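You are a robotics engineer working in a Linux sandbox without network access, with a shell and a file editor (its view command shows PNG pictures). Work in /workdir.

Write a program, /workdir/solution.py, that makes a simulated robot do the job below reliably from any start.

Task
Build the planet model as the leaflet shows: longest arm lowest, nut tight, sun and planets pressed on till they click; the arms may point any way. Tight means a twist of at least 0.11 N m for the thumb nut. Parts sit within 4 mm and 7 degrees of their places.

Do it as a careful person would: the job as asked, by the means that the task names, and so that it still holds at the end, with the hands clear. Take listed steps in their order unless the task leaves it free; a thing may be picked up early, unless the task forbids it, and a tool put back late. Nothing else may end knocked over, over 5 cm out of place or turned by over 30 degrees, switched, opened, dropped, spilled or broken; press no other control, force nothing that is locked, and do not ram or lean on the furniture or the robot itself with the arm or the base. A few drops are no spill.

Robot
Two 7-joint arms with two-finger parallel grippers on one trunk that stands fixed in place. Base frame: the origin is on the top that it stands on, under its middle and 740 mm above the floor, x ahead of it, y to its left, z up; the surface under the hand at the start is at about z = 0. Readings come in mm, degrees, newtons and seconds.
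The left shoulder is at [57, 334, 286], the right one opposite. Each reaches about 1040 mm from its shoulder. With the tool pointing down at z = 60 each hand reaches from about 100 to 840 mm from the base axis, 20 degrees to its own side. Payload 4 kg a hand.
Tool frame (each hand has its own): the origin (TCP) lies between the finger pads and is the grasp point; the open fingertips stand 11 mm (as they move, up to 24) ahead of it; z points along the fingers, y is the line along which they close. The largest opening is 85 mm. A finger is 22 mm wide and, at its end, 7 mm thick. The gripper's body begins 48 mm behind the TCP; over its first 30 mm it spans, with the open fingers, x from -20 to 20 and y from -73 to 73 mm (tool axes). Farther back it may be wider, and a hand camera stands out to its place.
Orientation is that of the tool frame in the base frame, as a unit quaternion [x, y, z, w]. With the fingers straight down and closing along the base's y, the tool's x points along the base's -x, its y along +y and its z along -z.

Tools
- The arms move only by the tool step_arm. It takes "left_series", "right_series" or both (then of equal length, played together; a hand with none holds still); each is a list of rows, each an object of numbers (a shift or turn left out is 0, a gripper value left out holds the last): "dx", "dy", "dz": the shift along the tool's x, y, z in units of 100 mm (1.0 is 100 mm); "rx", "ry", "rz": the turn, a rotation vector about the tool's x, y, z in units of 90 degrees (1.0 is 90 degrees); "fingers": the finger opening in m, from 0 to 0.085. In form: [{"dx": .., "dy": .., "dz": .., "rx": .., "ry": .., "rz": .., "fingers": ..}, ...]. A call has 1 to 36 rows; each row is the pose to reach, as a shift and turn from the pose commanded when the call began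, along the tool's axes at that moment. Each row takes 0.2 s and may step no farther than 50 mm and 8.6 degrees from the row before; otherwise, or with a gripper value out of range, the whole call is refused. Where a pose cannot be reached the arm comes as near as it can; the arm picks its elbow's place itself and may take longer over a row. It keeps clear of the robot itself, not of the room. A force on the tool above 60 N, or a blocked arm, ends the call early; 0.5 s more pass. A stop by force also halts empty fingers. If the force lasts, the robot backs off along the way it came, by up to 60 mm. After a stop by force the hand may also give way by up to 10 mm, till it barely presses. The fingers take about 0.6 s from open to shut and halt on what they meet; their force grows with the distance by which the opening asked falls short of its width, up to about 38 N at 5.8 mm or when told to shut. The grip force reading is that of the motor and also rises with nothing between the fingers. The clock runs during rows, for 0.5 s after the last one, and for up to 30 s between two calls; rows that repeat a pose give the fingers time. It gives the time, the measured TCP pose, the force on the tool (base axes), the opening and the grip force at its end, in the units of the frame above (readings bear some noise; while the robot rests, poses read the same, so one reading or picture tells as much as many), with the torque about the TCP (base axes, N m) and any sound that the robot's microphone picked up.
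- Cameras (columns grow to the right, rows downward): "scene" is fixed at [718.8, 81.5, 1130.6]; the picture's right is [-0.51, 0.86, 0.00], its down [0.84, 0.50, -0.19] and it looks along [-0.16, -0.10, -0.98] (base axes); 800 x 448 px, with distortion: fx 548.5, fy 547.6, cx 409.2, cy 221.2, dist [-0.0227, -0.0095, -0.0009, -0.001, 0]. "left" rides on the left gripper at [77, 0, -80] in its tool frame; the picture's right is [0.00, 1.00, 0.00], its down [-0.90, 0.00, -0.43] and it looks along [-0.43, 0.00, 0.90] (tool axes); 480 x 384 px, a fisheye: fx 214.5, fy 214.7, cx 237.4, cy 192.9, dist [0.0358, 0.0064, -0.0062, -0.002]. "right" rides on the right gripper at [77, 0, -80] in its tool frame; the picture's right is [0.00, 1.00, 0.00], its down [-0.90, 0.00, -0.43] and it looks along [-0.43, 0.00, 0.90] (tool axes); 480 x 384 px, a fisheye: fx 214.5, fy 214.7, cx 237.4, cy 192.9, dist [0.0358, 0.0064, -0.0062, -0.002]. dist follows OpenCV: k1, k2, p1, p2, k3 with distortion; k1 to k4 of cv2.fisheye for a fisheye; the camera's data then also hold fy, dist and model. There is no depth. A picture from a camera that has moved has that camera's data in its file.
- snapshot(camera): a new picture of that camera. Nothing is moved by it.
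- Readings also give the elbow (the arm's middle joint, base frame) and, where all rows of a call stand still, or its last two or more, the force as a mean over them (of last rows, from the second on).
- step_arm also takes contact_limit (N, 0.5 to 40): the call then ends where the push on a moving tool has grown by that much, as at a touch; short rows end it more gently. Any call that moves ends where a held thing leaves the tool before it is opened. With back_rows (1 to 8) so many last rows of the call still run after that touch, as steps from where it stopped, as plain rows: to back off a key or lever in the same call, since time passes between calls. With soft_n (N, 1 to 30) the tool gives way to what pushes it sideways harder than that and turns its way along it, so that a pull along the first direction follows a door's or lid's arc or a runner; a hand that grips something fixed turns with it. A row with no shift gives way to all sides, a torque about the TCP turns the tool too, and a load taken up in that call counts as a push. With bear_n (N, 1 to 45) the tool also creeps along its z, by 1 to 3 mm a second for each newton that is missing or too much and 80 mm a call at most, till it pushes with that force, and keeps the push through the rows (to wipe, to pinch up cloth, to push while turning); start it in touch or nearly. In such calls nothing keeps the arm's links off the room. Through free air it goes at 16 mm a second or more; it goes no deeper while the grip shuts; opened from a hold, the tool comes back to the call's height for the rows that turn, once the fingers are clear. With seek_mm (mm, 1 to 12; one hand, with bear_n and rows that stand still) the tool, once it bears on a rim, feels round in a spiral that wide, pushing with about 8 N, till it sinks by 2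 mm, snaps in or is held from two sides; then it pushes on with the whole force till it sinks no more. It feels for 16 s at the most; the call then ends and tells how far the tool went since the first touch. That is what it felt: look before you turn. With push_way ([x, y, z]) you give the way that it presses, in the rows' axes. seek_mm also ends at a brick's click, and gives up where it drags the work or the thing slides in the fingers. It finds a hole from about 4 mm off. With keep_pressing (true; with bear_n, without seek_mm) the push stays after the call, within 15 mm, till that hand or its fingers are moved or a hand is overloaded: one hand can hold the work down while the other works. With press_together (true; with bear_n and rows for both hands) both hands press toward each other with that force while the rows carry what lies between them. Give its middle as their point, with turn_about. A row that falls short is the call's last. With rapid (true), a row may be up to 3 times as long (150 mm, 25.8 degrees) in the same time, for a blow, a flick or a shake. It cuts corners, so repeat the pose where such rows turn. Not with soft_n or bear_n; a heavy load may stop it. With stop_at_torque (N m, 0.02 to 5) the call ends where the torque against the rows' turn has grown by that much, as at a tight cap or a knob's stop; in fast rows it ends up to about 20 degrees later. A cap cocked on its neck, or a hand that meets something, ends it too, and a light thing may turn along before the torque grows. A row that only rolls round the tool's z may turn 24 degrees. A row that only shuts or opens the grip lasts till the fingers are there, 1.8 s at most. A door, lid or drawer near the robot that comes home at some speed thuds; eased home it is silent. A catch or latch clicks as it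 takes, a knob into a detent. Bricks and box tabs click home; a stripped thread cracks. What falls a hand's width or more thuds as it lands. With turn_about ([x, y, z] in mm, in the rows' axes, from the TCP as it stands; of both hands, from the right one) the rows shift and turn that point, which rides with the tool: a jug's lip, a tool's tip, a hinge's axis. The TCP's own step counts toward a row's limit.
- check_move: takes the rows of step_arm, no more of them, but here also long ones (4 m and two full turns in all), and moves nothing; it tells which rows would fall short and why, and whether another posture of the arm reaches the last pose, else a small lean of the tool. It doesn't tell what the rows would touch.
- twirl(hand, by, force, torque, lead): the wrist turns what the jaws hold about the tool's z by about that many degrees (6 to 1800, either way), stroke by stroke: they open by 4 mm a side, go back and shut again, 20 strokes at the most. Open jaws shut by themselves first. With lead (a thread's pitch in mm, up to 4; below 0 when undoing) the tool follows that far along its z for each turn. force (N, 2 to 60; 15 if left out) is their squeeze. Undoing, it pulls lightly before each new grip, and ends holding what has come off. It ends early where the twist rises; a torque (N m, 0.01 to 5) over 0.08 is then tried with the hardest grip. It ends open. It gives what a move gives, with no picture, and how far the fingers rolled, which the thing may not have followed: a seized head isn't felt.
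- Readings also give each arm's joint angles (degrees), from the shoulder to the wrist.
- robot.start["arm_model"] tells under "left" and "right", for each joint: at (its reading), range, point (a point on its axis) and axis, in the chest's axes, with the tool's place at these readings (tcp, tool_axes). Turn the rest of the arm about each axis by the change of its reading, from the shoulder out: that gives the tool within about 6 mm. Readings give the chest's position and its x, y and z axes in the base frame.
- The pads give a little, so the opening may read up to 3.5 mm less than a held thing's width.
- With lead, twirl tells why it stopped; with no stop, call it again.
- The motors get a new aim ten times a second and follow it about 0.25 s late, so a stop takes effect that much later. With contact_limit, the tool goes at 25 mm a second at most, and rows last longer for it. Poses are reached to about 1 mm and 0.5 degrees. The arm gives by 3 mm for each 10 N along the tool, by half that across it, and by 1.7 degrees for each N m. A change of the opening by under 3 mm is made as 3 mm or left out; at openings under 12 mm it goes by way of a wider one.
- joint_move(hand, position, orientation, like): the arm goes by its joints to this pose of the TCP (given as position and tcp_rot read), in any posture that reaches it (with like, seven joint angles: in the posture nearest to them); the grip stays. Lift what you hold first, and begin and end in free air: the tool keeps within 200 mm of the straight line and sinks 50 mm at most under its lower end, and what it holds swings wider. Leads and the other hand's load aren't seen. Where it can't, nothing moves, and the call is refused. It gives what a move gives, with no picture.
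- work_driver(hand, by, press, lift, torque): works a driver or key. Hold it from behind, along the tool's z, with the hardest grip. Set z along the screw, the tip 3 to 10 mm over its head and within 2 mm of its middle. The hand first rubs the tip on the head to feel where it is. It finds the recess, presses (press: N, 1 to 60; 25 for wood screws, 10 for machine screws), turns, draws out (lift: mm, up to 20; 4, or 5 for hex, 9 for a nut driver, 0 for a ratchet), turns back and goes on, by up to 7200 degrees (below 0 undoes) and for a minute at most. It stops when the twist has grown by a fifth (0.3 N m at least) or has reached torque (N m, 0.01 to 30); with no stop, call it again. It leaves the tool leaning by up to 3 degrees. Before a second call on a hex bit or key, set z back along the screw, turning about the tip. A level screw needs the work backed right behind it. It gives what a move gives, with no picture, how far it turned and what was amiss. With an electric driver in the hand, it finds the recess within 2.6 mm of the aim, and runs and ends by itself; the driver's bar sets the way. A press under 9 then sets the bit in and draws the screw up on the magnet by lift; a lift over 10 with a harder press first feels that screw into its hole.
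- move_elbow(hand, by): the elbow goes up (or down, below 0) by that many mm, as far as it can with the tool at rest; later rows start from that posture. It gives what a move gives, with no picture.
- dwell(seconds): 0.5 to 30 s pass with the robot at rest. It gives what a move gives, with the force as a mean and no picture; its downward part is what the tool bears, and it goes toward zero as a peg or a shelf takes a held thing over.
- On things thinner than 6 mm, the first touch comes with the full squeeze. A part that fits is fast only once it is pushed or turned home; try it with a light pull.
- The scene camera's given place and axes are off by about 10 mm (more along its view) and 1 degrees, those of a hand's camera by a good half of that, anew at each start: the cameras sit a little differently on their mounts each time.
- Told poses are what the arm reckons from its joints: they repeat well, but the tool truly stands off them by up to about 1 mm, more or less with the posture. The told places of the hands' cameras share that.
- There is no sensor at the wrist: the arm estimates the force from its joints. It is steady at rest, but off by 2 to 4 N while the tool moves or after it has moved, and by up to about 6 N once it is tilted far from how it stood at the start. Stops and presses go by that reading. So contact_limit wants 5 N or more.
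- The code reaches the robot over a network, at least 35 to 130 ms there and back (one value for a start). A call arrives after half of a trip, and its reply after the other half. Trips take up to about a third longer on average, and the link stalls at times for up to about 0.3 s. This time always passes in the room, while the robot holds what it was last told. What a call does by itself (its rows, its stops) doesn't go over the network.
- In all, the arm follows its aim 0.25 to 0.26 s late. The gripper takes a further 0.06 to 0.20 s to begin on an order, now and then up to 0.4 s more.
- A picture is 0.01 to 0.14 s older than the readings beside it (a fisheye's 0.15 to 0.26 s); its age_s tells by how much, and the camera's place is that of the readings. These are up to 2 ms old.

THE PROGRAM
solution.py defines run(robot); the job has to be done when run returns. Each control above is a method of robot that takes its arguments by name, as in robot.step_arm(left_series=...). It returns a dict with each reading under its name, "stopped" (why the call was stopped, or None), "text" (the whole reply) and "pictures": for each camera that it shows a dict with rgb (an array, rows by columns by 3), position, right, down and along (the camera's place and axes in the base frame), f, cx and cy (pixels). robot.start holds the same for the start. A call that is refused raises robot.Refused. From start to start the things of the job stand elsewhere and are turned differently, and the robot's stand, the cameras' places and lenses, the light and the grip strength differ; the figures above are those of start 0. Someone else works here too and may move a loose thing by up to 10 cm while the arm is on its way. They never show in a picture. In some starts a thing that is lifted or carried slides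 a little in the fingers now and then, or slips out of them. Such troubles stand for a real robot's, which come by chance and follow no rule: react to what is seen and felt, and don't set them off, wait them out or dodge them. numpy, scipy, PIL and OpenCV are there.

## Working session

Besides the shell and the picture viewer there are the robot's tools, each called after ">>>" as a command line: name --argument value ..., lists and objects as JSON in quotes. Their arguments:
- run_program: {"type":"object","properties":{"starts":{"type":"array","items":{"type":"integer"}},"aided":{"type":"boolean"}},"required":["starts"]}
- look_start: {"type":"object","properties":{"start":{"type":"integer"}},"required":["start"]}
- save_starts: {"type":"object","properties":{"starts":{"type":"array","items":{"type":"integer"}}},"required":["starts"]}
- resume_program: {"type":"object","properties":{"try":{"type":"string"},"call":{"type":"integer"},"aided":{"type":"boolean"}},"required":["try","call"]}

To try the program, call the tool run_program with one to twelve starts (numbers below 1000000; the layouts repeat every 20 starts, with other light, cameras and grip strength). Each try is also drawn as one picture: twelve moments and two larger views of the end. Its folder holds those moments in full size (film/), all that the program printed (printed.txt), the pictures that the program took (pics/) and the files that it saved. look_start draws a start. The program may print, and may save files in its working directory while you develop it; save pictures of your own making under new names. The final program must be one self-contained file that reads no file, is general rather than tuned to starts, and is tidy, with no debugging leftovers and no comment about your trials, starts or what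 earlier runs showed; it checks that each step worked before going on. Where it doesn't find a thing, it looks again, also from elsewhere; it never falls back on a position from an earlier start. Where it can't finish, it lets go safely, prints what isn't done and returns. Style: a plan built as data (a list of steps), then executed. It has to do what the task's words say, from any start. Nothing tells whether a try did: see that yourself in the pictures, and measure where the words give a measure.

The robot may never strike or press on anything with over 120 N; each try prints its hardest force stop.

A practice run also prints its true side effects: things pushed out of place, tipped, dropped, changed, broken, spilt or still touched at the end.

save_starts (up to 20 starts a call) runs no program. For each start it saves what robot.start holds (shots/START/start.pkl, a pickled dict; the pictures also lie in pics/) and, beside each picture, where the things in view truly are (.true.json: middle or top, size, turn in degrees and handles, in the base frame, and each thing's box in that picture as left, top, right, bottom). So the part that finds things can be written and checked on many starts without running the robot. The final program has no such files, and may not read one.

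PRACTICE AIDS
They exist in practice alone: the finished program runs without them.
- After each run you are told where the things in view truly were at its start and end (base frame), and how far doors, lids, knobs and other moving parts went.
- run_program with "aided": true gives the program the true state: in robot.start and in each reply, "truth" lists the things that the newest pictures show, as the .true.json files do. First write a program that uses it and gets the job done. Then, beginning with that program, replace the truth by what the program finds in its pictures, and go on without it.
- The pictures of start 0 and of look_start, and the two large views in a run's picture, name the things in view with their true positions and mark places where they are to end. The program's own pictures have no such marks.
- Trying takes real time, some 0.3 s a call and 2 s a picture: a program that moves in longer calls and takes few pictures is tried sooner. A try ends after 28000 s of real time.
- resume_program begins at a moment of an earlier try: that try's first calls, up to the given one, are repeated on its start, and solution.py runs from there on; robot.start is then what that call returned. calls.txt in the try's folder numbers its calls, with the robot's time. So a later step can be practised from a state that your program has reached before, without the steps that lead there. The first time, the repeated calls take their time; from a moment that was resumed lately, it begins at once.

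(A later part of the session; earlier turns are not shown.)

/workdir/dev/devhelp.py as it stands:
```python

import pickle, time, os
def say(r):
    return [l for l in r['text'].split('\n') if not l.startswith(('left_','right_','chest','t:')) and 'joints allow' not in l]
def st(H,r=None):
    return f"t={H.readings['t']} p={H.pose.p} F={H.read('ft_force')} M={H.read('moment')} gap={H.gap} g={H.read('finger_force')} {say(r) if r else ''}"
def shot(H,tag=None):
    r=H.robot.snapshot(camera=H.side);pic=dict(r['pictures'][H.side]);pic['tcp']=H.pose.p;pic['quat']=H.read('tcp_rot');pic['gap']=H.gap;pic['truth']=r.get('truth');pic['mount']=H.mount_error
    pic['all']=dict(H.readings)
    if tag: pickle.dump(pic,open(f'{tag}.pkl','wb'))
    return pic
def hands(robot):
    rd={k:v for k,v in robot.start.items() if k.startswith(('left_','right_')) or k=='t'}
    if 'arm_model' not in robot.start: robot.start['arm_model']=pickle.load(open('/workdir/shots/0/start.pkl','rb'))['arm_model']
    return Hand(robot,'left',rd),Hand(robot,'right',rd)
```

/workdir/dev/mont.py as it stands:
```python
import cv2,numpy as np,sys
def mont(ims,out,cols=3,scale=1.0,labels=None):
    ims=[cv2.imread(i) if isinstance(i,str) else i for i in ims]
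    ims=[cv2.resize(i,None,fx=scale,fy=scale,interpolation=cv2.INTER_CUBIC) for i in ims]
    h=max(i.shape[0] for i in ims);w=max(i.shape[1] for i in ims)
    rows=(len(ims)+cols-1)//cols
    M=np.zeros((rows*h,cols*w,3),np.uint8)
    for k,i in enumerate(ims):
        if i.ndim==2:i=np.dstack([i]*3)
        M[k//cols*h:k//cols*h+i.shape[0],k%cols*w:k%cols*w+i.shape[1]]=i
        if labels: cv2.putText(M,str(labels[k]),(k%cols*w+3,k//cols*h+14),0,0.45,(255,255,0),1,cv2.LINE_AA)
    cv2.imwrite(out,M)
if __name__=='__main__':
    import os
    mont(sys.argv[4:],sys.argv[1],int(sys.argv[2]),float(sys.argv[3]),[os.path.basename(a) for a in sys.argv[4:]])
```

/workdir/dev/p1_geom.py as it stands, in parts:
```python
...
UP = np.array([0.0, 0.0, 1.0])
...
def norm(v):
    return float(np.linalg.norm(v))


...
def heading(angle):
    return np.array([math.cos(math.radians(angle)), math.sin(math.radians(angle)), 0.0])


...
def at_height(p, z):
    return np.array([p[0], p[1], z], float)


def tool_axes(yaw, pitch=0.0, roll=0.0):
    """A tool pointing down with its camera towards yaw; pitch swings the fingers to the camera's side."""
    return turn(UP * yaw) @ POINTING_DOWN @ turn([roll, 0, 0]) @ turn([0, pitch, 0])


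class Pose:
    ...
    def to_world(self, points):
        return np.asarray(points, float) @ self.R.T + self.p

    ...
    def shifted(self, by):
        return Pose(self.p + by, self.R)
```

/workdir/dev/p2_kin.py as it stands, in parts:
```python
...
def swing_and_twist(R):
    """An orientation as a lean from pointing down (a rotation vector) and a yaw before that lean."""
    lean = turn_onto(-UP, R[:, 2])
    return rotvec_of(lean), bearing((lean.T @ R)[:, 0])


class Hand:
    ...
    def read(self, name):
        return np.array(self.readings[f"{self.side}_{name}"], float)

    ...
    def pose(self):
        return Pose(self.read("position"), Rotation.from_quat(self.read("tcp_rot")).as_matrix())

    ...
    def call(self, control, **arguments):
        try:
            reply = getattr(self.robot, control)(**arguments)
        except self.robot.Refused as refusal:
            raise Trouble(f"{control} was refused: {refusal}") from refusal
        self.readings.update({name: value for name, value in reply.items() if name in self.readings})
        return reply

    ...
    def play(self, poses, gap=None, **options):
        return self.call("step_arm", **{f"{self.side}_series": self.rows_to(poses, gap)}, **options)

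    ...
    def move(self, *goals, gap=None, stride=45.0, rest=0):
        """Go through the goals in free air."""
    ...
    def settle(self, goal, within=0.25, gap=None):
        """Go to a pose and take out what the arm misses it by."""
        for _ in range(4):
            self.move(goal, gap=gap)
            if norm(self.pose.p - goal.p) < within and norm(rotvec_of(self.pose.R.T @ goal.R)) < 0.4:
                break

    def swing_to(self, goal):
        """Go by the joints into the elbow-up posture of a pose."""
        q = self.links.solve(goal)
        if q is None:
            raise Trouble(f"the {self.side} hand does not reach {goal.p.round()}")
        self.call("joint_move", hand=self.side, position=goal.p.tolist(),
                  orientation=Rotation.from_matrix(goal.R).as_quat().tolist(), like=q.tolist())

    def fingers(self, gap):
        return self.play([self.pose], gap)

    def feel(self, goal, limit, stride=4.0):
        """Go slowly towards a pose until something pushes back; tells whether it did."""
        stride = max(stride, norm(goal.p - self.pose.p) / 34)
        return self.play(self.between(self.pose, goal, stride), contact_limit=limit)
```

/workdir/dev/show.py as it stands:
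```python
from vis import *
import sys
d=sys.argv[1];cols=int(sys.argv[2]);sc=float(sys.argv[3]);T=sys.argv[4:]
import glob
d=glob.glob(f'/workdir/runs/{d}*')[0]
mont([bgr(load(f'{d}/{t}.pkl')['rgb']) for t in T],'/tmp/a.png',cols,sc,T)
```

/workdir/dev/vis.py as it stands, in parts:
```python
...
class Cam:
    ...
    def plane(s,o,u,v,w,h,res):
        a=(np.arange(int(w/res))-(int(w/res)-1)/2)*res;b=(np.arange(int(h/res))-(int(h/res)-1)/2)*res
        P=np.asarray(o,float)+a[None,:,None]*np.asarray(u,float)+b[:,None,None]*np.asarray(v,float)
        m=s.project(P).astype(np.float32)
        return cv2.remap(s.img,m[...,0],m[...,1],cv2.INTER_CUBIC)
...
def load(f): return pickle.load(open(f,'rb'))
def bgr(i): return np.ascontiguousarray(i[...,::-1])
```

>>> resume_program --try "009_start0" --call 176 --aided true

```text
start 0: the program ran to its end; ended at 295 s after 22 calls; force stops 0; side effects: planets collar is still touched; picture: runs/010_start0/film.png
truly, at the start (base frame, mm): planet model base middle [480.0, -20.0, 74.0], turned 90.0 degrees; planet arm middle [379.0, -285.0, 52.0], turned 90.0 degrees; planet arm middle [437.0, -251.0, 47.0], turned -90.0 degrees; planet arm middle [458.0, -476.0, 43.0], turned -88.0 degrees; planet arm middle [553.0, -219.0, 38.0], turned -90.0 degrees; planet arm middle [611.0, -341.0, 34.0], turned 90.0 degrees; planet arm middle [367.0, 196.0, 29.0], turned 126.0 degrees; planet arm middle [355.0, 361.0, 25.0], turned -177.0 degrees; planet arm middle [660.0, -85.0, 18.0], turned 75.0 degrees; brass collar middle [521.0, 395.0, 10.0], turned -6.0 degrees; model neptune ball middle [408.0, 306.0, 18.0], turned 17.0 degrees; model uranus ball middle [580.0, 107.0, 18.0], turned -58.0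 degrees; model saturn ball middle [466.0, 228.0, 20.0], turned 94.0 degrees; model jupiter ball middle [640.0, 140.0, 23.0], turned -119.0 degrees; model mars ball middle [309.0, -83.0, 7.0], turned 132.0 degrees; model earth ball middle [367.0, -100.0, 17.0], turned 157.0 degrees
truly, at the end (base frame, mm): planet model base middle [480.0, -20.0, 74.0], turned 90.0 degrees; planet arm middle [471.0, 72.0, 72.0], turned 95.0 degrees; planet arm middle [449.0, -94.0, 76.0], turned -113.0 degrees; planet arm middle [486.0, -85.0, 81.0], turned -85.0 degrees; planet arm middle [508.0, -59.0, 85.0], turned -55.0 degrees; planet arm middle [444.0, -19.0, 90.0], turned 178.0 degrees; planet arm middle [460.0, -2.0, 94.0], turned 140.0 degrees; planet arm middle [496.0, -11.0, 99.0], turned 29.0 degrees; planet arm middle [488.0, -23.0, 103.0], turned -20.0 degrees; brass collar middle [480.0, -19.0, 153.0], turned -103.0 degrees; model neptune ball middle [408.0, 306.0, 18.0], turned 17.0 degrees; model uranus ball middle [580.0, 107.0, 18.0], turned -58.0 degrees; model saturn ball middle [466.0, 228.0, 20.0], turned 94.0 degrees; model jupiter ball middle [640.0, 140.0, 23.0], turned -119.0 degrees; model mars ball middle [309.0, -83.0, 7.0], turned 132.0 degrees; model earth ball middle [367.0, -100.0, 17.0], turned 157.0 degrees
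nut down t=267.1 p=[630.4 260.4  33.9] F=[-1.9  0.6  2.1] M=[-0.07 -0.24 -0.13] gap=27.3 g=37.2 ["stopped in row 6 (left hand): the force on the tool changed by as much as was asked; the commanded pose now lies on the row's line, as far along as the tool got"]
col t=285.8 p=[554.9 291.1  33.6] F=[-0.5 -0.1  0. ] M=[ 0.01 -0.21 -0.05] gap=20.7 g=37.5 []
```

```bash
cd /workdir; cat > dev/e4.py <<'EOF'
def tip(g): return 11+math.sqrt(57.4**2-(g/2-5.5)**2)-43.9-0.5
def run(robot):
    L,R=hands(robot)
    park={'left':Pose([380,400,300],tool_axes(0)),'right':Pose([380,-400,300],tool_axes(0))}
    B=np.array([480,-20,0.])
    def up(H,z=215): return Pose(at_height(H.pose.p,max(z,H.pose.p[2])),H.pose.R)
    H=L
    r=H.feel(Pose(at_height(H.pose.p,118+2+tip(22)),H.pose.R),9);print('col',st(H,r));shot(H,'col_down');H.fingers(32);H.move(up(H,200));shot(H,'col_after')
    t=Pose([630.4,260.4,8+5+tip(27)],tool_axes(0));H.move(Pose(at_height(t.p,200),t.R),t.shifted(UP*20),gap=42);H.settle(t,.5);r=H.fingers(0);print('nut',st(H,r));H.move(up(H,200));shot(H,'nut_held')
    H.move(Pose(at_height(B,200),tool_axes(-30)));H.settle(Pose(at_height(B,146+5+tip(27)),tool_axes(-30)),.4);shot(H,'nut_over')
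    r=H.feel(Pose(at_height(H.pose.p,110+5+tip(27)),H.pose.R),8);print('nut down',st(H,r));shot(H,'nut_down')
    r=H.call('twirl',hand='left',by=720,lead=1.25,torque=0.15);print('twirl',st(H,r));shot(H,'tw1')
EOF
cat dev/p1_geom.py dev/p2_kin.py dev/devhelp.py dev/e4.py > solution.py
```

```text
(no output)
```

>>> resume_program --try "010_start0" --call 198 --aided true

```text
start 0: the program ran to its end; ended at 337 s after 23 calls; force stops 0; side effects: none; picture: runs/011_start0/film.png
truly, at the start (base frame, mm): planet model base middle [480.0, -20.0, 74.0], turned 90.0 degrees; planet arm middle [379.0, -285.0, 52.0], turned 90.0 degrees; planet arm middle [437.0, -251.0, 47.0], turned -90.0 degrees; planet arm middle [458.0, -476.0, 43.0], turned -88.0 degrees; planet arm middle [553.0, -219.0, 38.0], turned -90.0 degrees; planet arm middle [611.0, -341.0, 34.0], turned 90.0 degrees; planet arm middle [367.0, 196.0, 29.0], turned 126.0 degrees; planet arm middle [355.0, 361.0, 25.0], turned -177.0 degrees; planet arm middle [660.0, -85.0, 18.0], turned 75.0 degrees; brass collar middle [521.0, 395.0, 10.0], turned -6.0 degrees; model neptune ball middle [408.0, 306.0, 18.0], turned 17.0 degrees; model uranus ball middle [580.0, 107.0, 18.0], turned -58.0 degrees; model saturn ball middle [466.0, 228.0, 20.0], turned 94.0 degrees; model jupiter ball middle [640.0, 140.0, 23.0], turned -119.0 degrees; model mars ball middle [309.0, -83.0, 7.0], turned 132.0 degrees; model earth ball middle [367.0, -100.0, 17.0], turned 157.0 degrees
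truly, at the end (base frame, mm): planet model base middle [480.0, -20.0, 74.0], turned 90.0 degrees; planet arm middle [471.0, 72.0, 72.0], turned 95.0 degrees; planet arm middle [449.0, -94.0, 76.0], turned -113.0 degrees; planet arm middle [486.0, -85.0, 81.0], turned -85.0 degrees; planet arm middle [508.0, -59.0, 85.0], turned -55.0 degrees; planet arm middle [444.0, -19.0, 90.0], turned 178.0 degrees; planet arm middle [460.0, -2.0, 94.0], turned 140.0 degrees; planet arm middle [496.0, -11.0, 99.0], turned 29.0 degrees; planet arm middle [488.0, -23.0, 103.0], turned -20.0 degrees; brass collar middle [480.0, -20.0, 106.0], turned -93.0 degrees; model neptune ball middle [408.0, 306.0, 18.0], turned 17.0 degrees; model uranus ball middle [580.0, 107.0, 18.0], turned -58.0 degrees; model saturn ball middle [466.0, 228.0, 20.0], turned 94.0 degrees; model jupiter ball middle [640.0, 140.0, 23.0], turned -119.0 degrees; model mars ball middle [309.0, -83.0, 7.0], turned 132.0 degrees; model earth ball middle [367.0, -100.0, 17.0], turned 157.0 degrees
col t=296.9 p=[480.4 -20.2 142.7] F=[-2.  -2.2 -1.1] M=[ 0.06 -0.26  0.02] gap=20.4 g=37.3 []
nut t=306.2 p=[631.3 260.6  36.6] F=[-0.9 -0.2  1. ] M=[ 0.01 -0.17  0.02] gap=27.3 g=38.1 []
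nut down t=315.8 p=[479.9 -19.9 167.8] F=[-0.6  0.2  0.5] M=[-0.05 -0.31 -0.16] gap=27.3 g=37.7 ["stopped in row 4 (left hand): the force on the tool changed by as much as was asked; the commanded pose now lies on the row's line, as far along as the tool got"]
twirl t=337.2 p=[477.1 -23.1 167.6] F=[-0.1 -0.4  0.9] M=[ 0.12 -0.08  0.04] gap=0.0 g=26.4 ['fingers rolled: 210.0', 'strokes: 2', 'stopped: the grip shut on nothing']
```

```bash
cd /workdir/dev; python3 show.py 011 3 1 col_down col_after nut_held nut_over nut_down tw1
```

```text
(no output)
```

View /tmp/a.png

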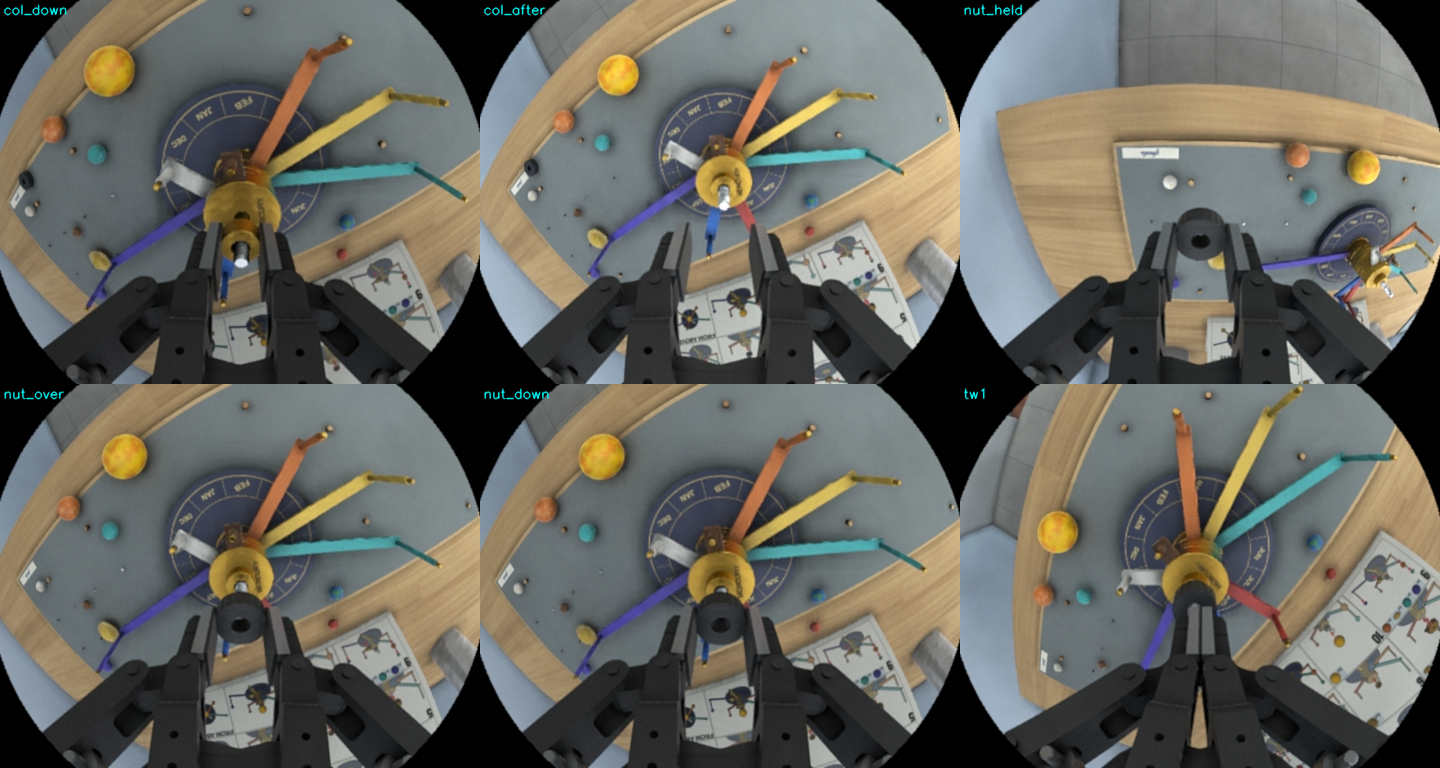

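```bash
cd /workdir; tail -3 runs/011_start0/calls.txt; cat > dev/e4.py <<'EOF'
def tip(g): return 11+math.sqrt(57.4**2-(g/2-5.5)**2)-43.9-0.5
def run(robot):
    L,R=hands(robot)
    park={'left':Pose([380,400,300],tool_axes(0)),'right':Pose([380,-400,300],tool_axes(0))}
    B=np.array([480,-20,0.])
    def up(H,z=215): return Pose(at_height(H.pose.p,max(z,H.pose.p[2])),H.pose.R)
    H=L
    H.move(up(H,200),gap=40)
    t=Pose([480,-20-60,190],tool_axes(90,60))
    H.move(Pose([480,60,260],tool_axes(0)))
    R.swing_to(Pose([480,-200,260],tool_axes(90,60)));R.move(Pose([480,-100,135],tool_axes(90,60)),gap=85);shot(R,'side1')
    H.move(Pose(at_height(B,200),tool_axes(-30)));H.settle(Pose(at_height(B,160),tool_axes(-30)));shot(R,'side2');shot(H,'top')
EOF
cat dev/p1_geom.py dev/p2_kin.py dev/devhelp.py dev/e4.py > solution.py; python3 - <<'EOF'
import sys;sys.path.insert(0,'/workdir/dev')
exec(open('/workdir/dev/p1_geom.py').read())
R=tool_axes(90,60);print(R.round(2));print(np.array([480,-100,135])+R@np.array([77,0,-80]))
EOF
```

```text
219 315.9 s snapshot
220 337.2 s twirl
221 337.2 s snapshot
[[ 0.    1.    0.  ]
 [ 0.5  -0.    0.87]
 [ 0.87  0.   -0.5 ]]
[ 480.         -130.7820323   241.68395609]
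```

```bash
cd /workdir; sed -i 's/Pose(\[480,-100,135\],tool_axes(90,60))/Pose([480,-95,165],tool_axes(90,80))/' dev/e4.py; cat dev/p1_geom.py dev/p2_kin.py dev/devhelp.py dev/e4.py > solution.py
```

```text
(no output)
```

>>> resume_program --try "011_start0" --call 221

```text
start 0: the program ran to its end; ended at 356 s after 12 calls; force stops 0; side effects: none; picture: runs/012_start0/film.png
truly, at the start (base frame, mm): planet model base middle [480.0, -20.0, 74.0], turned 90.0 degrees; planet arm middle [379.0, -285.0, 52.0], turned 90.0 degrees; planet arm middle [437.0, -251.0, 47.0], turned -90.0 degrees; planet arm middle [458.0, -476.0, 43.0], turned -88.0 degrees; planet arm middle [553.0, -219.0, 38.0], turned -90.0 degrees; planet arm middle [611.0, -341.0, 34.0], turned 90.0 degrees; planet arm middle [367.0, 196.0, 29.0], turned 126.0 degrees; planet arm middle [355.0, 361.0, 25.0], turned -177.0 degrees; planet arm middle [660.0, -85.0, 18.0], turned 75.0 degrees; brass collar middle [521.0, 395.0, 10.0], turned -6.0 degrees; model neptune ball middle [408.0, 306.0, 18.0], turned 17.0 degrees; model uranus ball middle [580.0, 107.0, 18.0], turned -58.0 degrees; model saturn ball middle [466.0, 228.0, 20.0], turned 94.0 degrees; model jupiter ball middle [640.0, 140.0, 23.0], turned -119.0 degrees; model mars ball middle [309.0, -83.0, 7.0], turned 132.0 degrees; model earth ball middle [367.0, -100.0, 17.0], turned 157.0 degrees
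truly, at the end (base frame, mm): planet model base middle [480.0, -20.0, 74.0], turned 90.0 degrees; planet arm middle [471.0, 72.0, 72.0], turned 95.0 degrees; planet arm middle [449.0, -94.0, 76.0], turned -113.0 degrees; planet arm middle [486.0, -85.0, 81.0], turned -85.0 degrees; planet arm middle [508.0, -59.0, 85.0], turned -55.0 degrees; planet arm middle [444.0, -19.0, 90.0], turned 178.0 degrees; planet arm middle [460.0, -2.0, 94.0], turned 140.0 degrees; planet arm middle [496.0, -11.0, 99.0], turned 29.0 degrees; planet arm middle [488.0, -23.0, 103.0], turned -20.0 degrees; brass collar middle [480.0, -20.0, 106.0], turned -93.0 degrees; model neptune ball middle [408.0, 306.0, 18.0], turned 17.0 degrees; model uranus ball middle [580.0, 107.0, 18.0], turned -58.0 degrees; model saturn ball middle [466.0, 228.0, 20.0], turned 94.0 degrees; model jupiter ball middle [640.0, 140.0, 23.0], turned -119.0 degrees; model mars ball middle [309.0, -83.0, 7.0], turned 132.0 degrees; model earth ball middle [367.0, -100.0, 17.0], turned 157.0 degrees
```

```bash
cd /workdir/dev; cat > /tmp/v.py <<'EOF'
import sys;sys.path.insert(0,'/workdir/dev')
from vis import *
XR=np.array([2.54,-5.43,-13.13,0.25,0.28,-0.1]);XL=np.array([-1.46,4.22,9.54,0.73,-0.41,-0.86])
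ims=[]
for t,X in(('side1',XR),('side2',XR),('top',XL)):
    C=Cam(load(f'../runs/012_start0/{t}.pkl'),X)
    d=np.array([480,-20,0])-C.p;d[2]=0;d/=np.linalg.norm(d);u=np.cross(d,[0,0,1])
    im=bgr(C.plane([480,-20,125],u,[0,0,-1],80,80,1/6))
    for z in range(90,165,5):
        y=int(240-(z-125)*6);cv2.line(im,(0,y),(20,y),(0,255,255),1);cv2.putText(im,str(z),(22,y+4),0,.4,(0,255,255))
    ims.append(im)
mont(ims,'/tmp/a.png',3)
EOF
python3 /tmp/v.py
```

```text
(no output)
```

View /tmp/a.png

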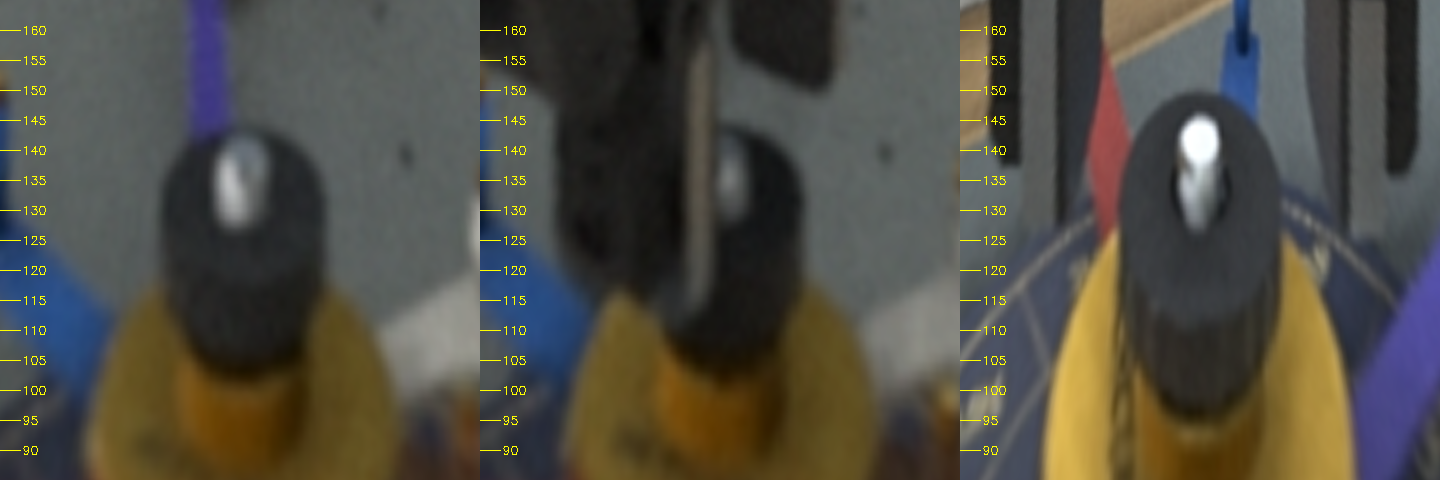

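```bash
cd /workdir; cat > dev/e4.py <<'EOF'
def tip(g): return 11+math.sqrt(57.4**2-(g/2-5.5)**2)-43.9-0.5
def run(robot):
    L,R=hands(robot)
    park={'left':Pose([380,400,300],tool_axes(0)),'right':Pose([380,-400,300],tool_axes(0))}
    B=np.array([480,-20,0.])
    def up(H,z=215): return Pose(at_height(H.pose.p,max(z,H.pose.p[2])),H.pose.R)
    H=L
    R.move(Pose([480,-220,260],tool_axes(90,60)));R.swing_to(park['right'])
    H.settle(Pose(at_height(B,123+tip(27)),tool_axes(-30)));shot(H,'top')
    for k in range(4):
        r=H.call('twirl',hand='left',by=720,lead=1.25,torque=0.15);print('twirl',st(H,r));shot(H,f'tw{k}')
        if r['stopped']: break
EOF
cat dev/p1_geom.py dev/p2_kin.py dev/devhelp.py dev/e4.py > solution.py
```

```text
(no output)
```

>>> resume_program --try "012_start0" --call 233

```text
start 0: the program ran to its end; ended at 542 s after 13 calls; force stops 0; side effects: none; picture: runs/013_start0/film.png
truly, at the start (base frame, mm): planet model base middle [480.0, -20.0, 74.0], turned 90.0 degrees; planet arm middle [379.0, -285.0, 52.0], turned 90.0 degrees; planet arm middle [437.0, -251.0, 47.0], turned -90.0 degrees; planet arm middle [458.0, -476.0, 43.0], turned -88.0 degrees; planet arm middle [553.0, -219.0, 38.0], turned -90.0 degrees; planet arm middle [611.0, -341.0, 34.0], turned 90.0 degrees; planet arm middle [367.0, 196.0, 29.0], turned 126.0 degrees; planet arm middle [355.0, 361.0, 25.0], turned -177.0 degrees; planet arm middle [660.0, -85.0, 18.0], turned 75.0 degrees; brass collar middle [521.0, 395.0, 10.0], turned -6.0 degrees; model neptune ball middle [408.0, 306.0, 18.0], turned 17.0 degrees; model uranus ball middle [580.0, 107.0, 18.0], turned -58.0 degrees; model saturn ball middle [466.0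, 228.0, 20.0], turned 94.0 degrees; model jupiter ball middle [640.0, 140.0, 23.0], turned -119.0 degrees; model mars ball middle [309.0, -83.0, 7.0], turned 132.0 degrees; model earth ball middle [367.0, -100.0, 17.0], turned 157.0 degrees
truly, at the end (base frame, mm): planet model base middle [480.0, -20.0, 74.0], turned 90.0 degrees; planet arm middle [471.0, 72.0, 72.0], turned 95.0 degrees; planet arm middle [449.0, -94.0, 76.0], turned -113.0 degrees; planet arm middle [486.0, -85.0, 81.0], turned -85.0 degrees; planet arm middle [508.0, -59.0, 85.0], turned -55.0 degrees; planet arm middle [444.0, -19.0, 90.0], turned 178.0 degrees; planet arm middle [460.0, -2.0, 94.0], turned 140.0 degrees; planet arm middle [496.0, -11.0, 99.0], turned 29.0 degrees; planet arm middle [488.0, -23.0, 103.0], turned -20.0 degrees; brass collar middle [480.0, -20.0, 106.0], turned -93.0 degrees; model neptune ball middle [408.0, 306.0, 18.0], turned 17.0 degrees; model uranus ball middle [580.0, 107.0, 18.0], turned -58.0 degrees; model saturn ball middle [466.0, 228.0, 20.0], turned 94.0 degrees; model jupiter ball middle [640.0, 140.0, 23.0], turned -119.0 degrees; model mars ball middle [309.0, -83.0, 7.0], turned 132.0 degrees; model earth ball middle [367.0, -100.0, 17.0], turned 157.0 degrees
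twirl t=417.4 p=[479.4 -20.4 145. ] F=[-1.9 -0.3  0.4] M=[ 0.03 -0.34  0.01] gap=41.1 g=0.0 ['fingers rolled: 720.0', 'strokes: 5']
twirl t=475.8 p=[479.9 -20.5 143. ] F=[0.5 0.4 0.7] M=[-0.02 -0.05 -0.13] gap=40.8 g=0.1 ['fingers rolled: 720.0', 'strokes: 5']
twirl t=541.5 p=[479.5 -20.8 142.4] F=[-0.1 -0.2  0.3] M=[ 0.16 -0.07 -0.15] gap=40.5 g=0.1 ['fingers rolled: 685.0', 'strokes: 6', 'stopped: the twist at the wrist rose to the torque asked for']
```

```bash
cd /workdir; cat > dev/e4.py <<'EOF'
def tip(g): return 11+math.sqrt(57.4**2-(g/2-5.5)**2)-43.9-0.5
def run(robot):
    L,R=hands(robot)
    H=L
    print(H.read('joint angles'),swing_and_twist(H.pose.R))
    H.move(Pose(H.pose.p,tool_axes(60)))
    r=H.fingers(0);print(st(H,r))
    p=H.pose.p
    for k in range(1,16):
        r=H.play([Pose(p,tool_axes(60-6*k))]*3);tr=shot(H)['truth']
        print(round(swing_and_twist(H.pose.R)[1],1),H.read('moment'),H.gap,say(r),[(t['yaw']) for t in tr if 'base' in t['name'] or 'collar' in t['name']])
    H.fingers(42)
EOF
cat dev/p1_geom.py dev/p2_kin.py dev/devhelp.py dev/e4.py > solution.py; head -c 700 shots/0/pics/000_scene.true.json
```

```text
{"time_s": 0.0, "things": [{"name": "planet model base", "centre": [480.0, -20.0, 74.0], "size": [170.0, 170.0, 132.0], "yaw": 90.0, "tilt": 0, "foot_top_z": [8.0, 140.0], "box": [384, 160, 465, 241]}, {"name": "planet arm", "centre": [379.0, -285.0, 52.0], "size": [236.0, 50.0, 88.0], "yaw": 90.0, "tilt": 0, "foot_top_z": [8.0, 96.0], "box": [296, 70, 391, 130]}, {"name": "planet arm", "centre": [437.0, -251.0, 47.0], "size": [212.0, 50.0, 79.0], "yaw": -90.0, "tilt": 0, "foot_top_z": [8.0, 87.0], "box": [296, 93, 386, 161]}, {"name": "planet arm", "centre": [458.0, -476.0, 43.0], "size": [181.0, 50.0, 70.0], "yaw": -88.0, "tilt":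 0, "foot_top_z": [8.0, 78.0], "box": [207, 56, 288, 113]}, {
```

>>> resume_program --try "013_start0" --call 246 --aided true

```text
start 0: the program ran to its end; ended at 569 s after 33 calls; force stops 0; side effects: none; picture: runs/014_start0/film.png
truly, at the start (base frame, mm): planet model base middle [480.0, -20.0, 74.0], turned 90.0 degrees; planet arm middle [379.0, -285.0, 52.0], turned 90.0 degrees; planet arm middle [437.0, -251.0, 47.0], turned -90.0 degrees; planet arm middle [458.0, -476.0, 43.0], turned -88.0 degrees; planet arm middle [553.0, -219.0, 38.0], turned -90.0 degrees; planet arm middle [611.0, -341.0, 34.0], turned 90.0 degrees; planet arm middle [367.0, 196.0, 29.0], turned 126.0 degrees; planet arm middle [355.0, 361.0, 25.0], turned -177.0 degrees; planet arm middle [660.0, -85.0, 18.0], turned 75.0 degrees; brass collar middle [521.0, 395.0, 10.0], turned -6.0 degrees; model neptune ball middle [408.0, 306.0, 18.0], turned 17.0 degrees; model uranus ball middle [580.0, 107.0, 18.0], turned -58.0 degrees; model saturn ball middle [466.0, 228.0, 20.0], turned 94.0 degrees; model jupiter ball middle [640.0, 140.0, 23.0], turned -119.0 degrees; model mars ball middle [309.0, -83.0, 7.0], turned 132.0 degrees; model earth ball middle [367.0, -100.0, 17.0], turned 157.0 degrees
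truly, at the end (base frame, mm): planet model base middle [480.0, -20.0, 74.0], turned 90.0 degrees; planet arm middle [471.0, 73.0, 72.0], turned 95.0 degrees; planet arm middle [449.0, -94.0, 76.0], turned -113.0 degrees; planet arm middle [486.0, -85.0, 81.0], turned -85.0 degrees; planet arm middle [507.0, -59.0, 85.0], turned -55.0 degrees; planet arm middle [444.0, -18.0, 90.0], turned 178.0 degrees; planet arm middle [460.0, -2.0, 94.0], turned 140.0 degrees; planet arm middle [496.0, -11.0, 99.0], turned 29.0 degrees; planet arm middle [488.0, -23.0, 103.0], turned -20.0 degrees; brass collar middle [480.0, -20.0, 106.0], turned -93.0 degrees; model neptune ball middle [408.0, 306.0, 18.0], turned 17.0 degrees; model uranus ball middle [580.0, 107.0, 18.0], turned -58.0 degrees; model saturn ball middle [466.0, 228.0, 20.0], turned 94.0 degrees; model jupiter ball middle [640.0, 140.0, 23.0], turned -119.0 degrees; model mars ball middle [309.0, -83.0, 7.0], turned 132.0 degrees; model earth ball middle [367.0, -100.0, 17.0], turned 157.0 degrees
[ 24.4  44.6 -29.8  77.5  23.8  64.7  77. ] (array([ 1.26144006e+00, -3.40486819e-01,  3.88284956e-19]), -134.4605467311894)
t=548.2 p=[479.4 -20.2 142.4] F=[-1.   0.8  1.2] M=[ 0.06 -0.17  0.04] gap=27.6 g=37.5 []
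54.8 [ 0.02 -0.2   0.51] 27.9 [] [90.0, -93.0]
47.8 [ 0.16 -0.15  0.43] 27.9 [] [90.0, -93.0]
41.9 [ 0.06 -0.18  0.25] 27.6 [] [90.0, -93.0]
35.7 [-0.02 -0.12  0.1 ] 26.7 [] [90.0, -93.0]
29.9 [-0.07 -0.25  0.03] 26.1 [] [90.0, -93.0]
25.4 [ 0.12 -0.17  0.62] 26.4 [] [90.0, -93.0]
17.9 [ 0.11 -0.37  0.71] 27.3 [] [90.0, -93.0]
11.7 [ 0.   -0.11  0.65] 27.6 [] [90.0, -93.0]
5.7 [-0.04 -0.21  0.43] 27.9 [] [90.0, -93.0]
-0.5 [-0.01 -0.35  0.26] 27.6 [] [90.0, -93.0]
-6.3 [ 0.08 -0.25  0.11] 27.3 [] [90.0, -93.0]
-12.1 [ 0.03 -0.46 -0.18] 26.4 [] [90.0, -93.0]
-17.2 [ 0.1  -0.29  0.29] 26.1 [] [90.0, -93.0]
-23.5 [ 0.1  -0.33  0.66] 26.7 [] [90.0, -93.0]
-30.6 [-0.17 -0.35  0.4 ] 27.6 [] [90.0, -93.0]
```

```bash
cd /workdir; cat > dev/e4.py <<'EOF'
def tip(g): return 11+math.sqrt(57.4**2-(g/2-5.5)**2)-43.9-0.5
def run(robot):
    L,R=hands(robot)
    B=np.array([480,-20,0.])
    def up(H,z=215): return Pose(at_height(H.pose.p,max(z,H.pose.p[2])),H.pose.R)
    H=L
    H.move(up(H,200))
    def ball(H,tag,c,d,pin,yaw,off=(0,0,0)):
        t=Pose([c[0],c[1],c[2]+1.5+tip(d)],tool_axes(0));H.move(Pose(at_height(t.p,200),t.R),t.shifted(UP*40),gap=d+18);shot(H,tag+'_pre');H.settle(t,.4);r=H.fingers(0);print(tag,'grip',st(H,r));z0=H.pose.p[2]-c[2]
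        H.move(up(H,200));shot(H,tag+'_held')
        t=Pose(at_height(pin,116+z0)+off,tool_axes(yaw))
        H.move(Pose(at_height(t.p,200),t.R),t.shifted(UP*30));shot(H,tag+'_high');H.settle(t.shifted(UP*5),.3);shot(H,tag+'_over')
        r=H.feel(t.shifted(-UP*10),6,2);print(tag,'touch',round(H.pose.p[2]-z0,1),st(H,r));shot(H,tag+'_touch')
        for f in (5,10,15,20,25,30,35):
            r=H.play([H.pose]*4,bear_n=f);print(tag,f,round(H.pose.p[2]-z0,1),st(H,r))
            if 'click' in r['text']: break
        shot(H,tag+'_down');H.fingers(d+12);H.move(up(H,170));shot(H,tag+'_after');H.move(up(H,200))
    ball(L,'merc',[519,230.5,8],15,B+36*heading(-20),-20)
    ball(L,'venus',[596,302,8],18,B+54*heading(29),29)
EOF
cat dev/p1_geom.py dev/p2_kin.py dev/devhelp.py dev/e4.py > solution.py
```

```text
(no output)
```

>>> resume_program --try "013_start0" --call 246 --aided true

```text
start 0: the program crashed; ended at 574 s after 29 calls; force stops 0; side effects: none; picture: runs/015_start0/film.png
truly, at the start (base frame, mm): planet model base middle [480.0, -20.0, 74.0], turned 90.0 degrees; planet arm middle [379.0, -285.0, 52.0], turned 90.0 degrees; planet arm middle [437.0, -251.0, 47.0], turned -90.0 degrees; planet arm middle [458.0, -476.0, 43.0], turned -88.0 degrees; planet arm middle [553.0, -219.0, 38.0], turned -90.0 degrees; planet arm middle [611.0, -341.0, 34.0], turned 90.0 degrees; planet arm middle [367.0, 196.0, 29.0], turned 126.0 degrees; planet arm middle [355.0, 361.0, 25.0], turned -177.0 degrees; planet arm middle [660.0, -85.0, 18.0], turned 75.0 degrees; brass collar middle [521.0, 395.0, 10.0], turned -6.0 degrees; model neptune ball middle [408.0, 306.0, 18.0], turned 17.0 degrees; model uranus ball middle [580.0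, 107.0, 18.0], turned -58.0 degrees; model saturn ball middle [466.0, 228.0, 20.0], turned 94.0 degrees; model jupiter ball middle [640.0, 140.0, 23.0], turned -119.0 degrees; model mars ball middle [309.0, -83.0, 7.0], turned 132.0 degrees; model earth ball middle [367.0, -100.0, 17.0], turned 157.0 degrees
truly, at the end (base frame, mm): planet model base middle [480.0, -20.0, 74.0], turned 90.0 degrees; planet arm middle [471.0, 72.0, 72.0], turned 95.0 degrees; planet arm middle [449.0, -94.0, 76.0], turned -113.0 degrees; planet arm middle [486.0, -85.0, 81.0], turned -85.0 degrees; planet arm middle [507.0, -59.0, 85.0], turned -55.0 degrees; planet arm middle [444.0, -18.0, 90.0], turned 177.0 degrees; planet arm middle [459.0, -2.0, 94.0], turned 140.0 degrees; planet arm middle [495.0, -11.0, 99.0], turned 29.0 degrees; planet arm middle [487.0, -23.0, 103.0], turned -22.0 degrees; brass collar middle [480.0, -20.0, 106.0], turned -94.0 degrees; model neptune ball middle [408.0, 306.0, 18.0], turned 17.0 degrees; model uranus ball middle [580.0, 107.0, 18.0], turned -58.0 degrees; model saturn ball middle [466.0, 228.0, 20.0], turned 94.0 degrees; model jupiter ball middle [640.0, 140.0, 23.0], turned -119.0 degrees; model mars ball middle [309.0, -83.0, 7.0], turned 132.0 degrees; model earth ball middle [367.0, -100.0, 17.0], turned 157.0 degrees
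merc grip t=551.4 p=[519.2 230.5  33.6] F=[-0.6 -0.8  1.4] M=[ 0.11 -0.24  0.  ] gap=14.4 g=37.5 []
merc touch 114.9 t=561.5 p=[514.3 -33.1 140.5] F=[-1.6  1.   1.4] M=[ 0.02 -0.25 -0.05] gap=14.4 g=37.4 ["stopped in row 6 (left hand): the force on the tool changed by as much as was asked; the commanded pose now lies on the row's line, as far along as the tool got"]
merc 5 114.6 t=562.9 p=[514.8 -32.9 140.2] F=[-2.3  1.7  4.9] M=[ 0.02 -0.31 -0.12] gap=14.4 g=38.0 []
merc 10 114.5 t=564.2 p=[515.  -33.  140.1] F=[-1.5  1.6  8.7] M=[ 0.03 -0.33 -0.13] gap=14.4 g=37.7 []
merc 15 114.2 t=565.6 p=[515.  -33.2 139.8] F=[-3.6  3.3 15. ] M=[ 0.07 -0.28 -0.13] gap=14.4 g=37.7 []
merc 20 112.7 t=567.0 p=[516.3 -34.2 138.3] F=[-2.4  2.9 17.8] M=[-0.08 -0.2  -0.1 ] gap=14.4 g=37.8 []
merc 25 106.2 t=568.3 p=[518.6 -35.1 131.8] F=[ 2.3 -0.8 19.2] M=[ 0.   -0.27 -0.03] gap=14.4 g=37.7 []
merc 30 94.2 t=569.7 p=[520.2 -34.7 119.8] F=[ 2.6 -0.3 21.6] M=[-0.03 -0.09 -0.02] gap=14.4 g=38.2 []
merc 35 93.5 t=571.1 p=[520.5 -34.8 119.1] F=[-0.1  1.9 34.5] M=[ 0.    0.16 -0.11] gap=14.4 g=37.6 []
Traceback (most recent call last):
  File "solution.py", line 293, in run
    ball(L,'merc',[519,230.5,8],15,B+36*heading(-20),-20)
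    ~~~~^^^^^^^^^^^^^^^^^^^^^^^^^^^^^^^^^^^^^^^^^^^^^^^^^
  File "solution.py", line 292, in ball
    shot(H,tag+'_down');H.fingers(d+12);H.move(up(H,170));shot(H,tag+'_after');H.move(up(H,200))
                                        ~~~~~~^^^^^^^^^^^
  File "solution.py", line 235, in move
    raise Trouble(f"the {self.side} hand did not get there: {reply['stopped'] or 'out of reach'}")
<run_path>.Trouble: the left hand did not get there: out of reach
```

```bash
cd /workdir/dev; cat > crop.py <<'EOF'
from vis import *
import sys,glob
d=glob.glob(f'/workdir/runs/{sys.argv[1]}*')[0];cols=int(sys.argv[2]);cx,cy,w=map(int,sys.argv[3:6]);T=sys.argv[6:]
mont([bgr(load(f'{d}/{t}.pkl')['rgb'])[cy-w//2:cy+w//2,cx-w//2:cx+w//2] for t in T],'/tmp/a.png',cols,480/w,T)
EOF
python3 crop.py 015 3 240 220 160 merc_pre merc_held merc_high merc_over merc_touch merc_down
```

```text
(no output)
```

View /tmp/a.png

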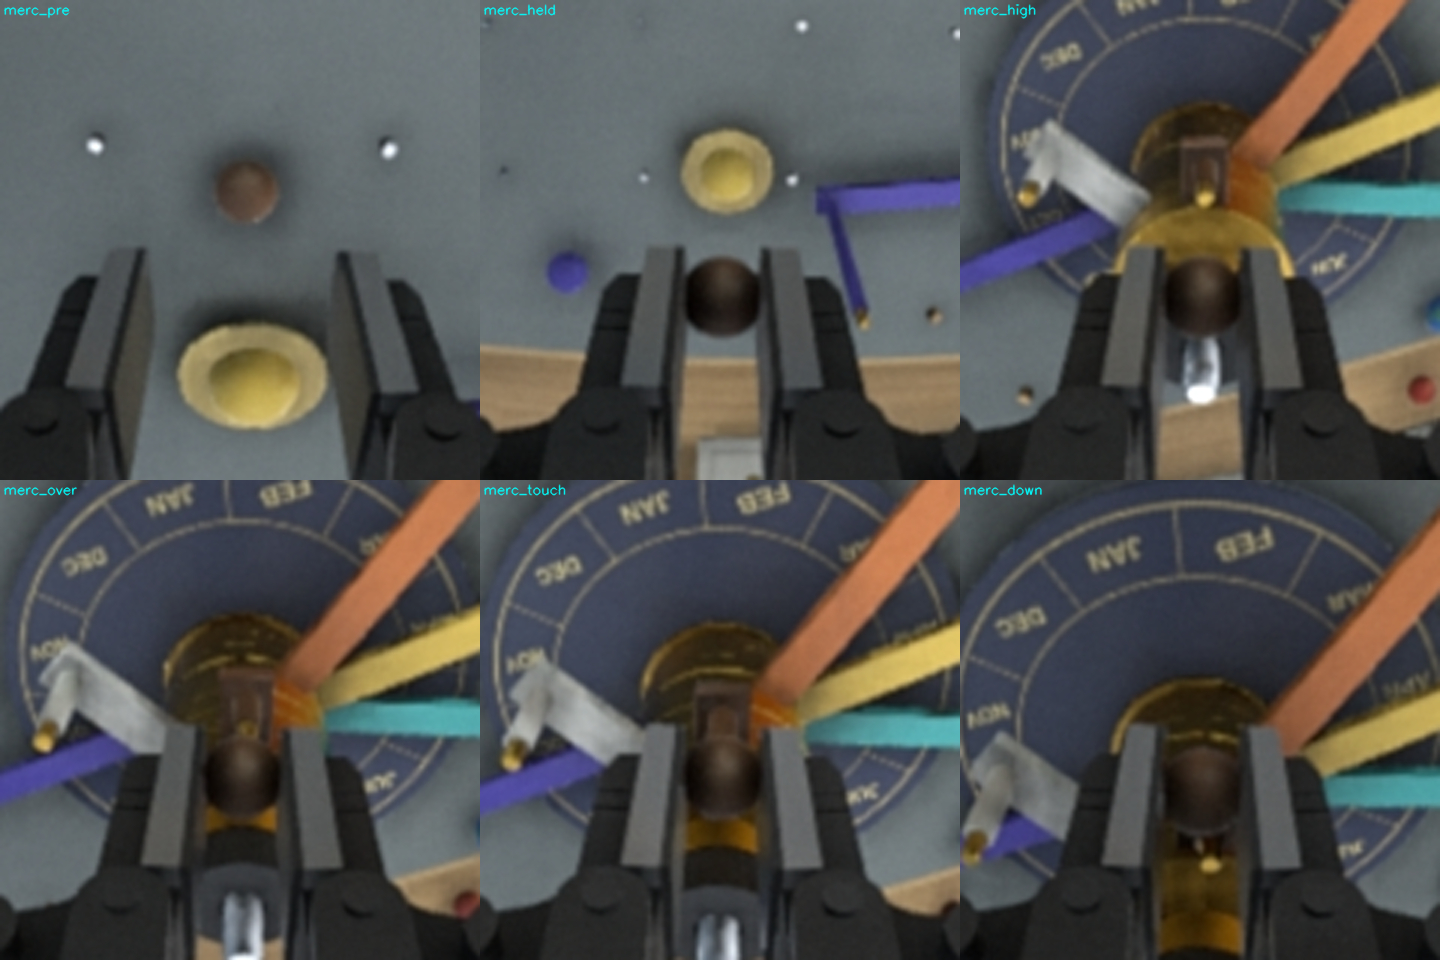

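```bash
cd /workdir; cat > dev/e4.py <<'EOF'
def tip(g): return 11+math.sqrt(57.4**2-(g/2-5.5)**2)-43.9-0.5
def run(robot):
    L,R=hands(robot)
    B=np.array([480,-20,0.])
    def up(H,z=215): return Pose(at_height(H.pose.p,max(z,H.pose.p[2])),H.pose.R)
    H=L
    H.move(up(H,200),Pose([480,200,260],tool_axes(0)))
    V=Pose([450,60,280],tool_axes(90,90))
    R.move(Pose([450,-100,300],tool_axes(90,45)),V);print(st(R),R.read('joint angles'))
    def ball(H,tag,c,d,yaw=0,grip=None):
        t=Pose([c[0],c[1],c[2]+(grip or 1.5)+tip(d)],tool_axes(yaw));H.move(Pose(at_height(t.p,200),t.R),t.shifted(UP*40),gap=d+18);shot(H,tag+'_pre');H.settle(t,.4);r=H.fingers(0);print(tag,'grip',st(H,r));g=H.pose
        H.move(up(H,200));shot(H,tag+'_held')
        s=Pose(V.to_world([62,0,-15+20+d/2]),tool_axes(-90,80))
        H.move(Pose([450,220,340],tool_axes(-90,40)),s.shifted([0,60,0]),s);print(st(H),H.read('joint angles'));shot(R,tag+'_under');shot(H,tag+'_own')
        H.move(s.shifted([0,60,0]),Pose([450,220,340],tool_axes(-90,40)),Pose(at_height(t.p,200),t.R),g.shifted(UP*5));H.feel(g.shifted(-UP),6);H.fingers(d+12);H.move(up(H,200))
    ball(L,'merc',[519,230.5,8],15)
    ball(L,'venus',[596,302,8],18)
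    ball(L,'nep',[408,306,8],21)
    ball(L,'sat',[466,228,8],40,-90)
EOF
cat dev/p1_geom.py dev/p2_kin.py dev/devhelp.py dev/e4.py > solution.py
```

```text
(no output)
```

>>> resume_program --try "013_start0" --call 246 --aided true

```text
start 0: the program ran to its end; ended at 639 s after 63 calls; force stops 0; side effects: none; picture: runs/016_start0/film.png
truly, at the start (base frame, mm): planet model base middle [480.0, -20.0, 74.0], turned 90.0 degrees; planet arm middle [379.0, -285.0, 52.0], turned 90.0 degrees; planet arm middle [437.0, -251.0, 47.0], turned -90.0 degrees; planet arm middle [458.0, -476.0, 43.0], turned -88.0 degrees; planet arm middle [553.0, -219.0, 38.0], turned -90.0 degrees; planet arm middle [611.0, -341.0, 34.0], turned 90.0 degrees; planet arm middle [367.0, 196.0, 29.0], turned 126.0 degrees; planet arm middle [355.0, 361.0, 25.0], turned -177.0 degrees; planet arm middle [660.0, -85.0, 18.0], turned 75.0 degrees; brass collar middle [521.0, 395.0, 10.0], turned -6.0 degrees; model neptune ball middle [408.0, 306.0, 18.0], turned 17.0 degrees; model uranus ball middle [580.0, 107.0, 18.0], turned -58.0 degrees; model saturn ball middle [466.0, 228.0, 20.0], turned 94.0 degrees; model jupiter ball middle [640.0, 140.0, 23.0], turned -119.0 degrees; model mars ball middle [309.0, -83.0, 7.0], turned 132.0 degrees; model earth ball middle [367.0, -100.0, 17.0], turned 157.0 degrees
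truly, at the end (base frame, mm): planet model base middle [480.0, -20.0, 74.0], turned 90.0 degrees; planet arm middle [471.0, 72.0, 72.0], turned 95.0 degrees; planet arm middle [449.0, -94.0, 76.0], turned -113.0 degrees; planet arm middle [486.0, -85.0, 81.0], turned -85.0 degrees; planet arm middle [508.0, -59.0, 85.0], turned -55.0 degrees; planet arm middle [444.0, -19.0, 90.0], turned 178.0 degrees; planet arm middle [460.0, -2.0, 94.0], turned 140.0 degrees; planet arm middle [496.0, -11.0, 99.0], turned 29.0 degrees; planet arm middle [488.0, -23.0, 103.0], turned -20.0 degrees; model neptune ball middle [408.0, 308.0, 18.0], turned 17.0 degrees; model uranus ball middle [580.0, 107.0, 18.0], turned -58.0 degrees; model saturn ball middle [467.0, 229.0, 20.0], turned 94.0 degrees; model jupiter ball middle [640.0, 140.0, 23.0], turned -119.0 degrees; model earth ball middle [367.0, -100.0, 17.0], turned 157.0 degrees; model venus ball middle [597.0, 302.0, 17.0], turned 18.0 degrees; model mercury ball middle [520.0, 230.0, 15.0], turned 165.0 degrees
t=551.7 p=[448.8  59.4 280.4] F=[-1.3  1.6 -1.8] M=[ 0.31 -0.02  0.04] gap=85.2 g=0.0  [-11.7  52.3 -34.  115.9 -93.4  62.1 166.2]
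merc grip t=557.6 p=[519.5 230.6  33.1] F=[-1.3 -0.4  0.2] M=[ 0.19 -0.28 -0.02] gap=14.4 g=37.8 []
t=564.3 p=[450.7  71.8 340.8] F=[1.3 0.9 1.7] M=[ 0.41  0.16 -0.4 ] gap=14.4 g=38.0  [-33.1  36.2 -37.6 113.4 -69.1  66.3 138.8]
venus grip t=579.5 p=[595.9 301.3  33.2] F=[-1.1 -0.1  0.6] M=[ 0.03 -0.22 -0.18] gap=17.1 g=37.8 []
t=586.0 p=[449.8  73.  340.6] F=[ 0.4  1.8 -0.1] M=[ 0.08  0.12 -0.42] gap=17.1 g=37.4  [-38.   38.9 -45.2 113.5 -66.3  61.5 136.9]
nep grip t=601.7 p=[408.5 307.   34. ] F=[-0.4 -1.2  1.4] M=[ 0.26 -0.25 -0.01] gap=20.1 g=37.6 []
t=608.8 p=[451.4  76.6 341.9] F=[0.9 0.8 1.2] M=[ 0.35  0.28 -0.48] gap=20.1 g=37.7  [-26.9  33.2 -27.  113.7 -72.3  72.8 141.3]
sat grip t=624.1 p=[466.9 228.7  32.4] F=[0.2 0.2 1.5] M=[-0.01 -0.02  0.  ] gap=39.6 g=38.2 []
t=630.0 p=[449.7  85.  341.4] F=[0.4 1.1 1.6] M=[ 0.35  0.11 -0.36] gap=39.6 g=37.8  [-38.   37.9 -42.4 113.2 -65.9  64.6 137.2]
```

```bash
cd /workdir/dev; python3 show.py 016 3 1 merc_under venus_under nep_under sat_under sat_own sat_held; cp /tmp/a.png /tmp/b.png;python3 crop.py 016 4 240 135 120 merc_under venus_under nep_under sat_under
```

```text
(no output)
```

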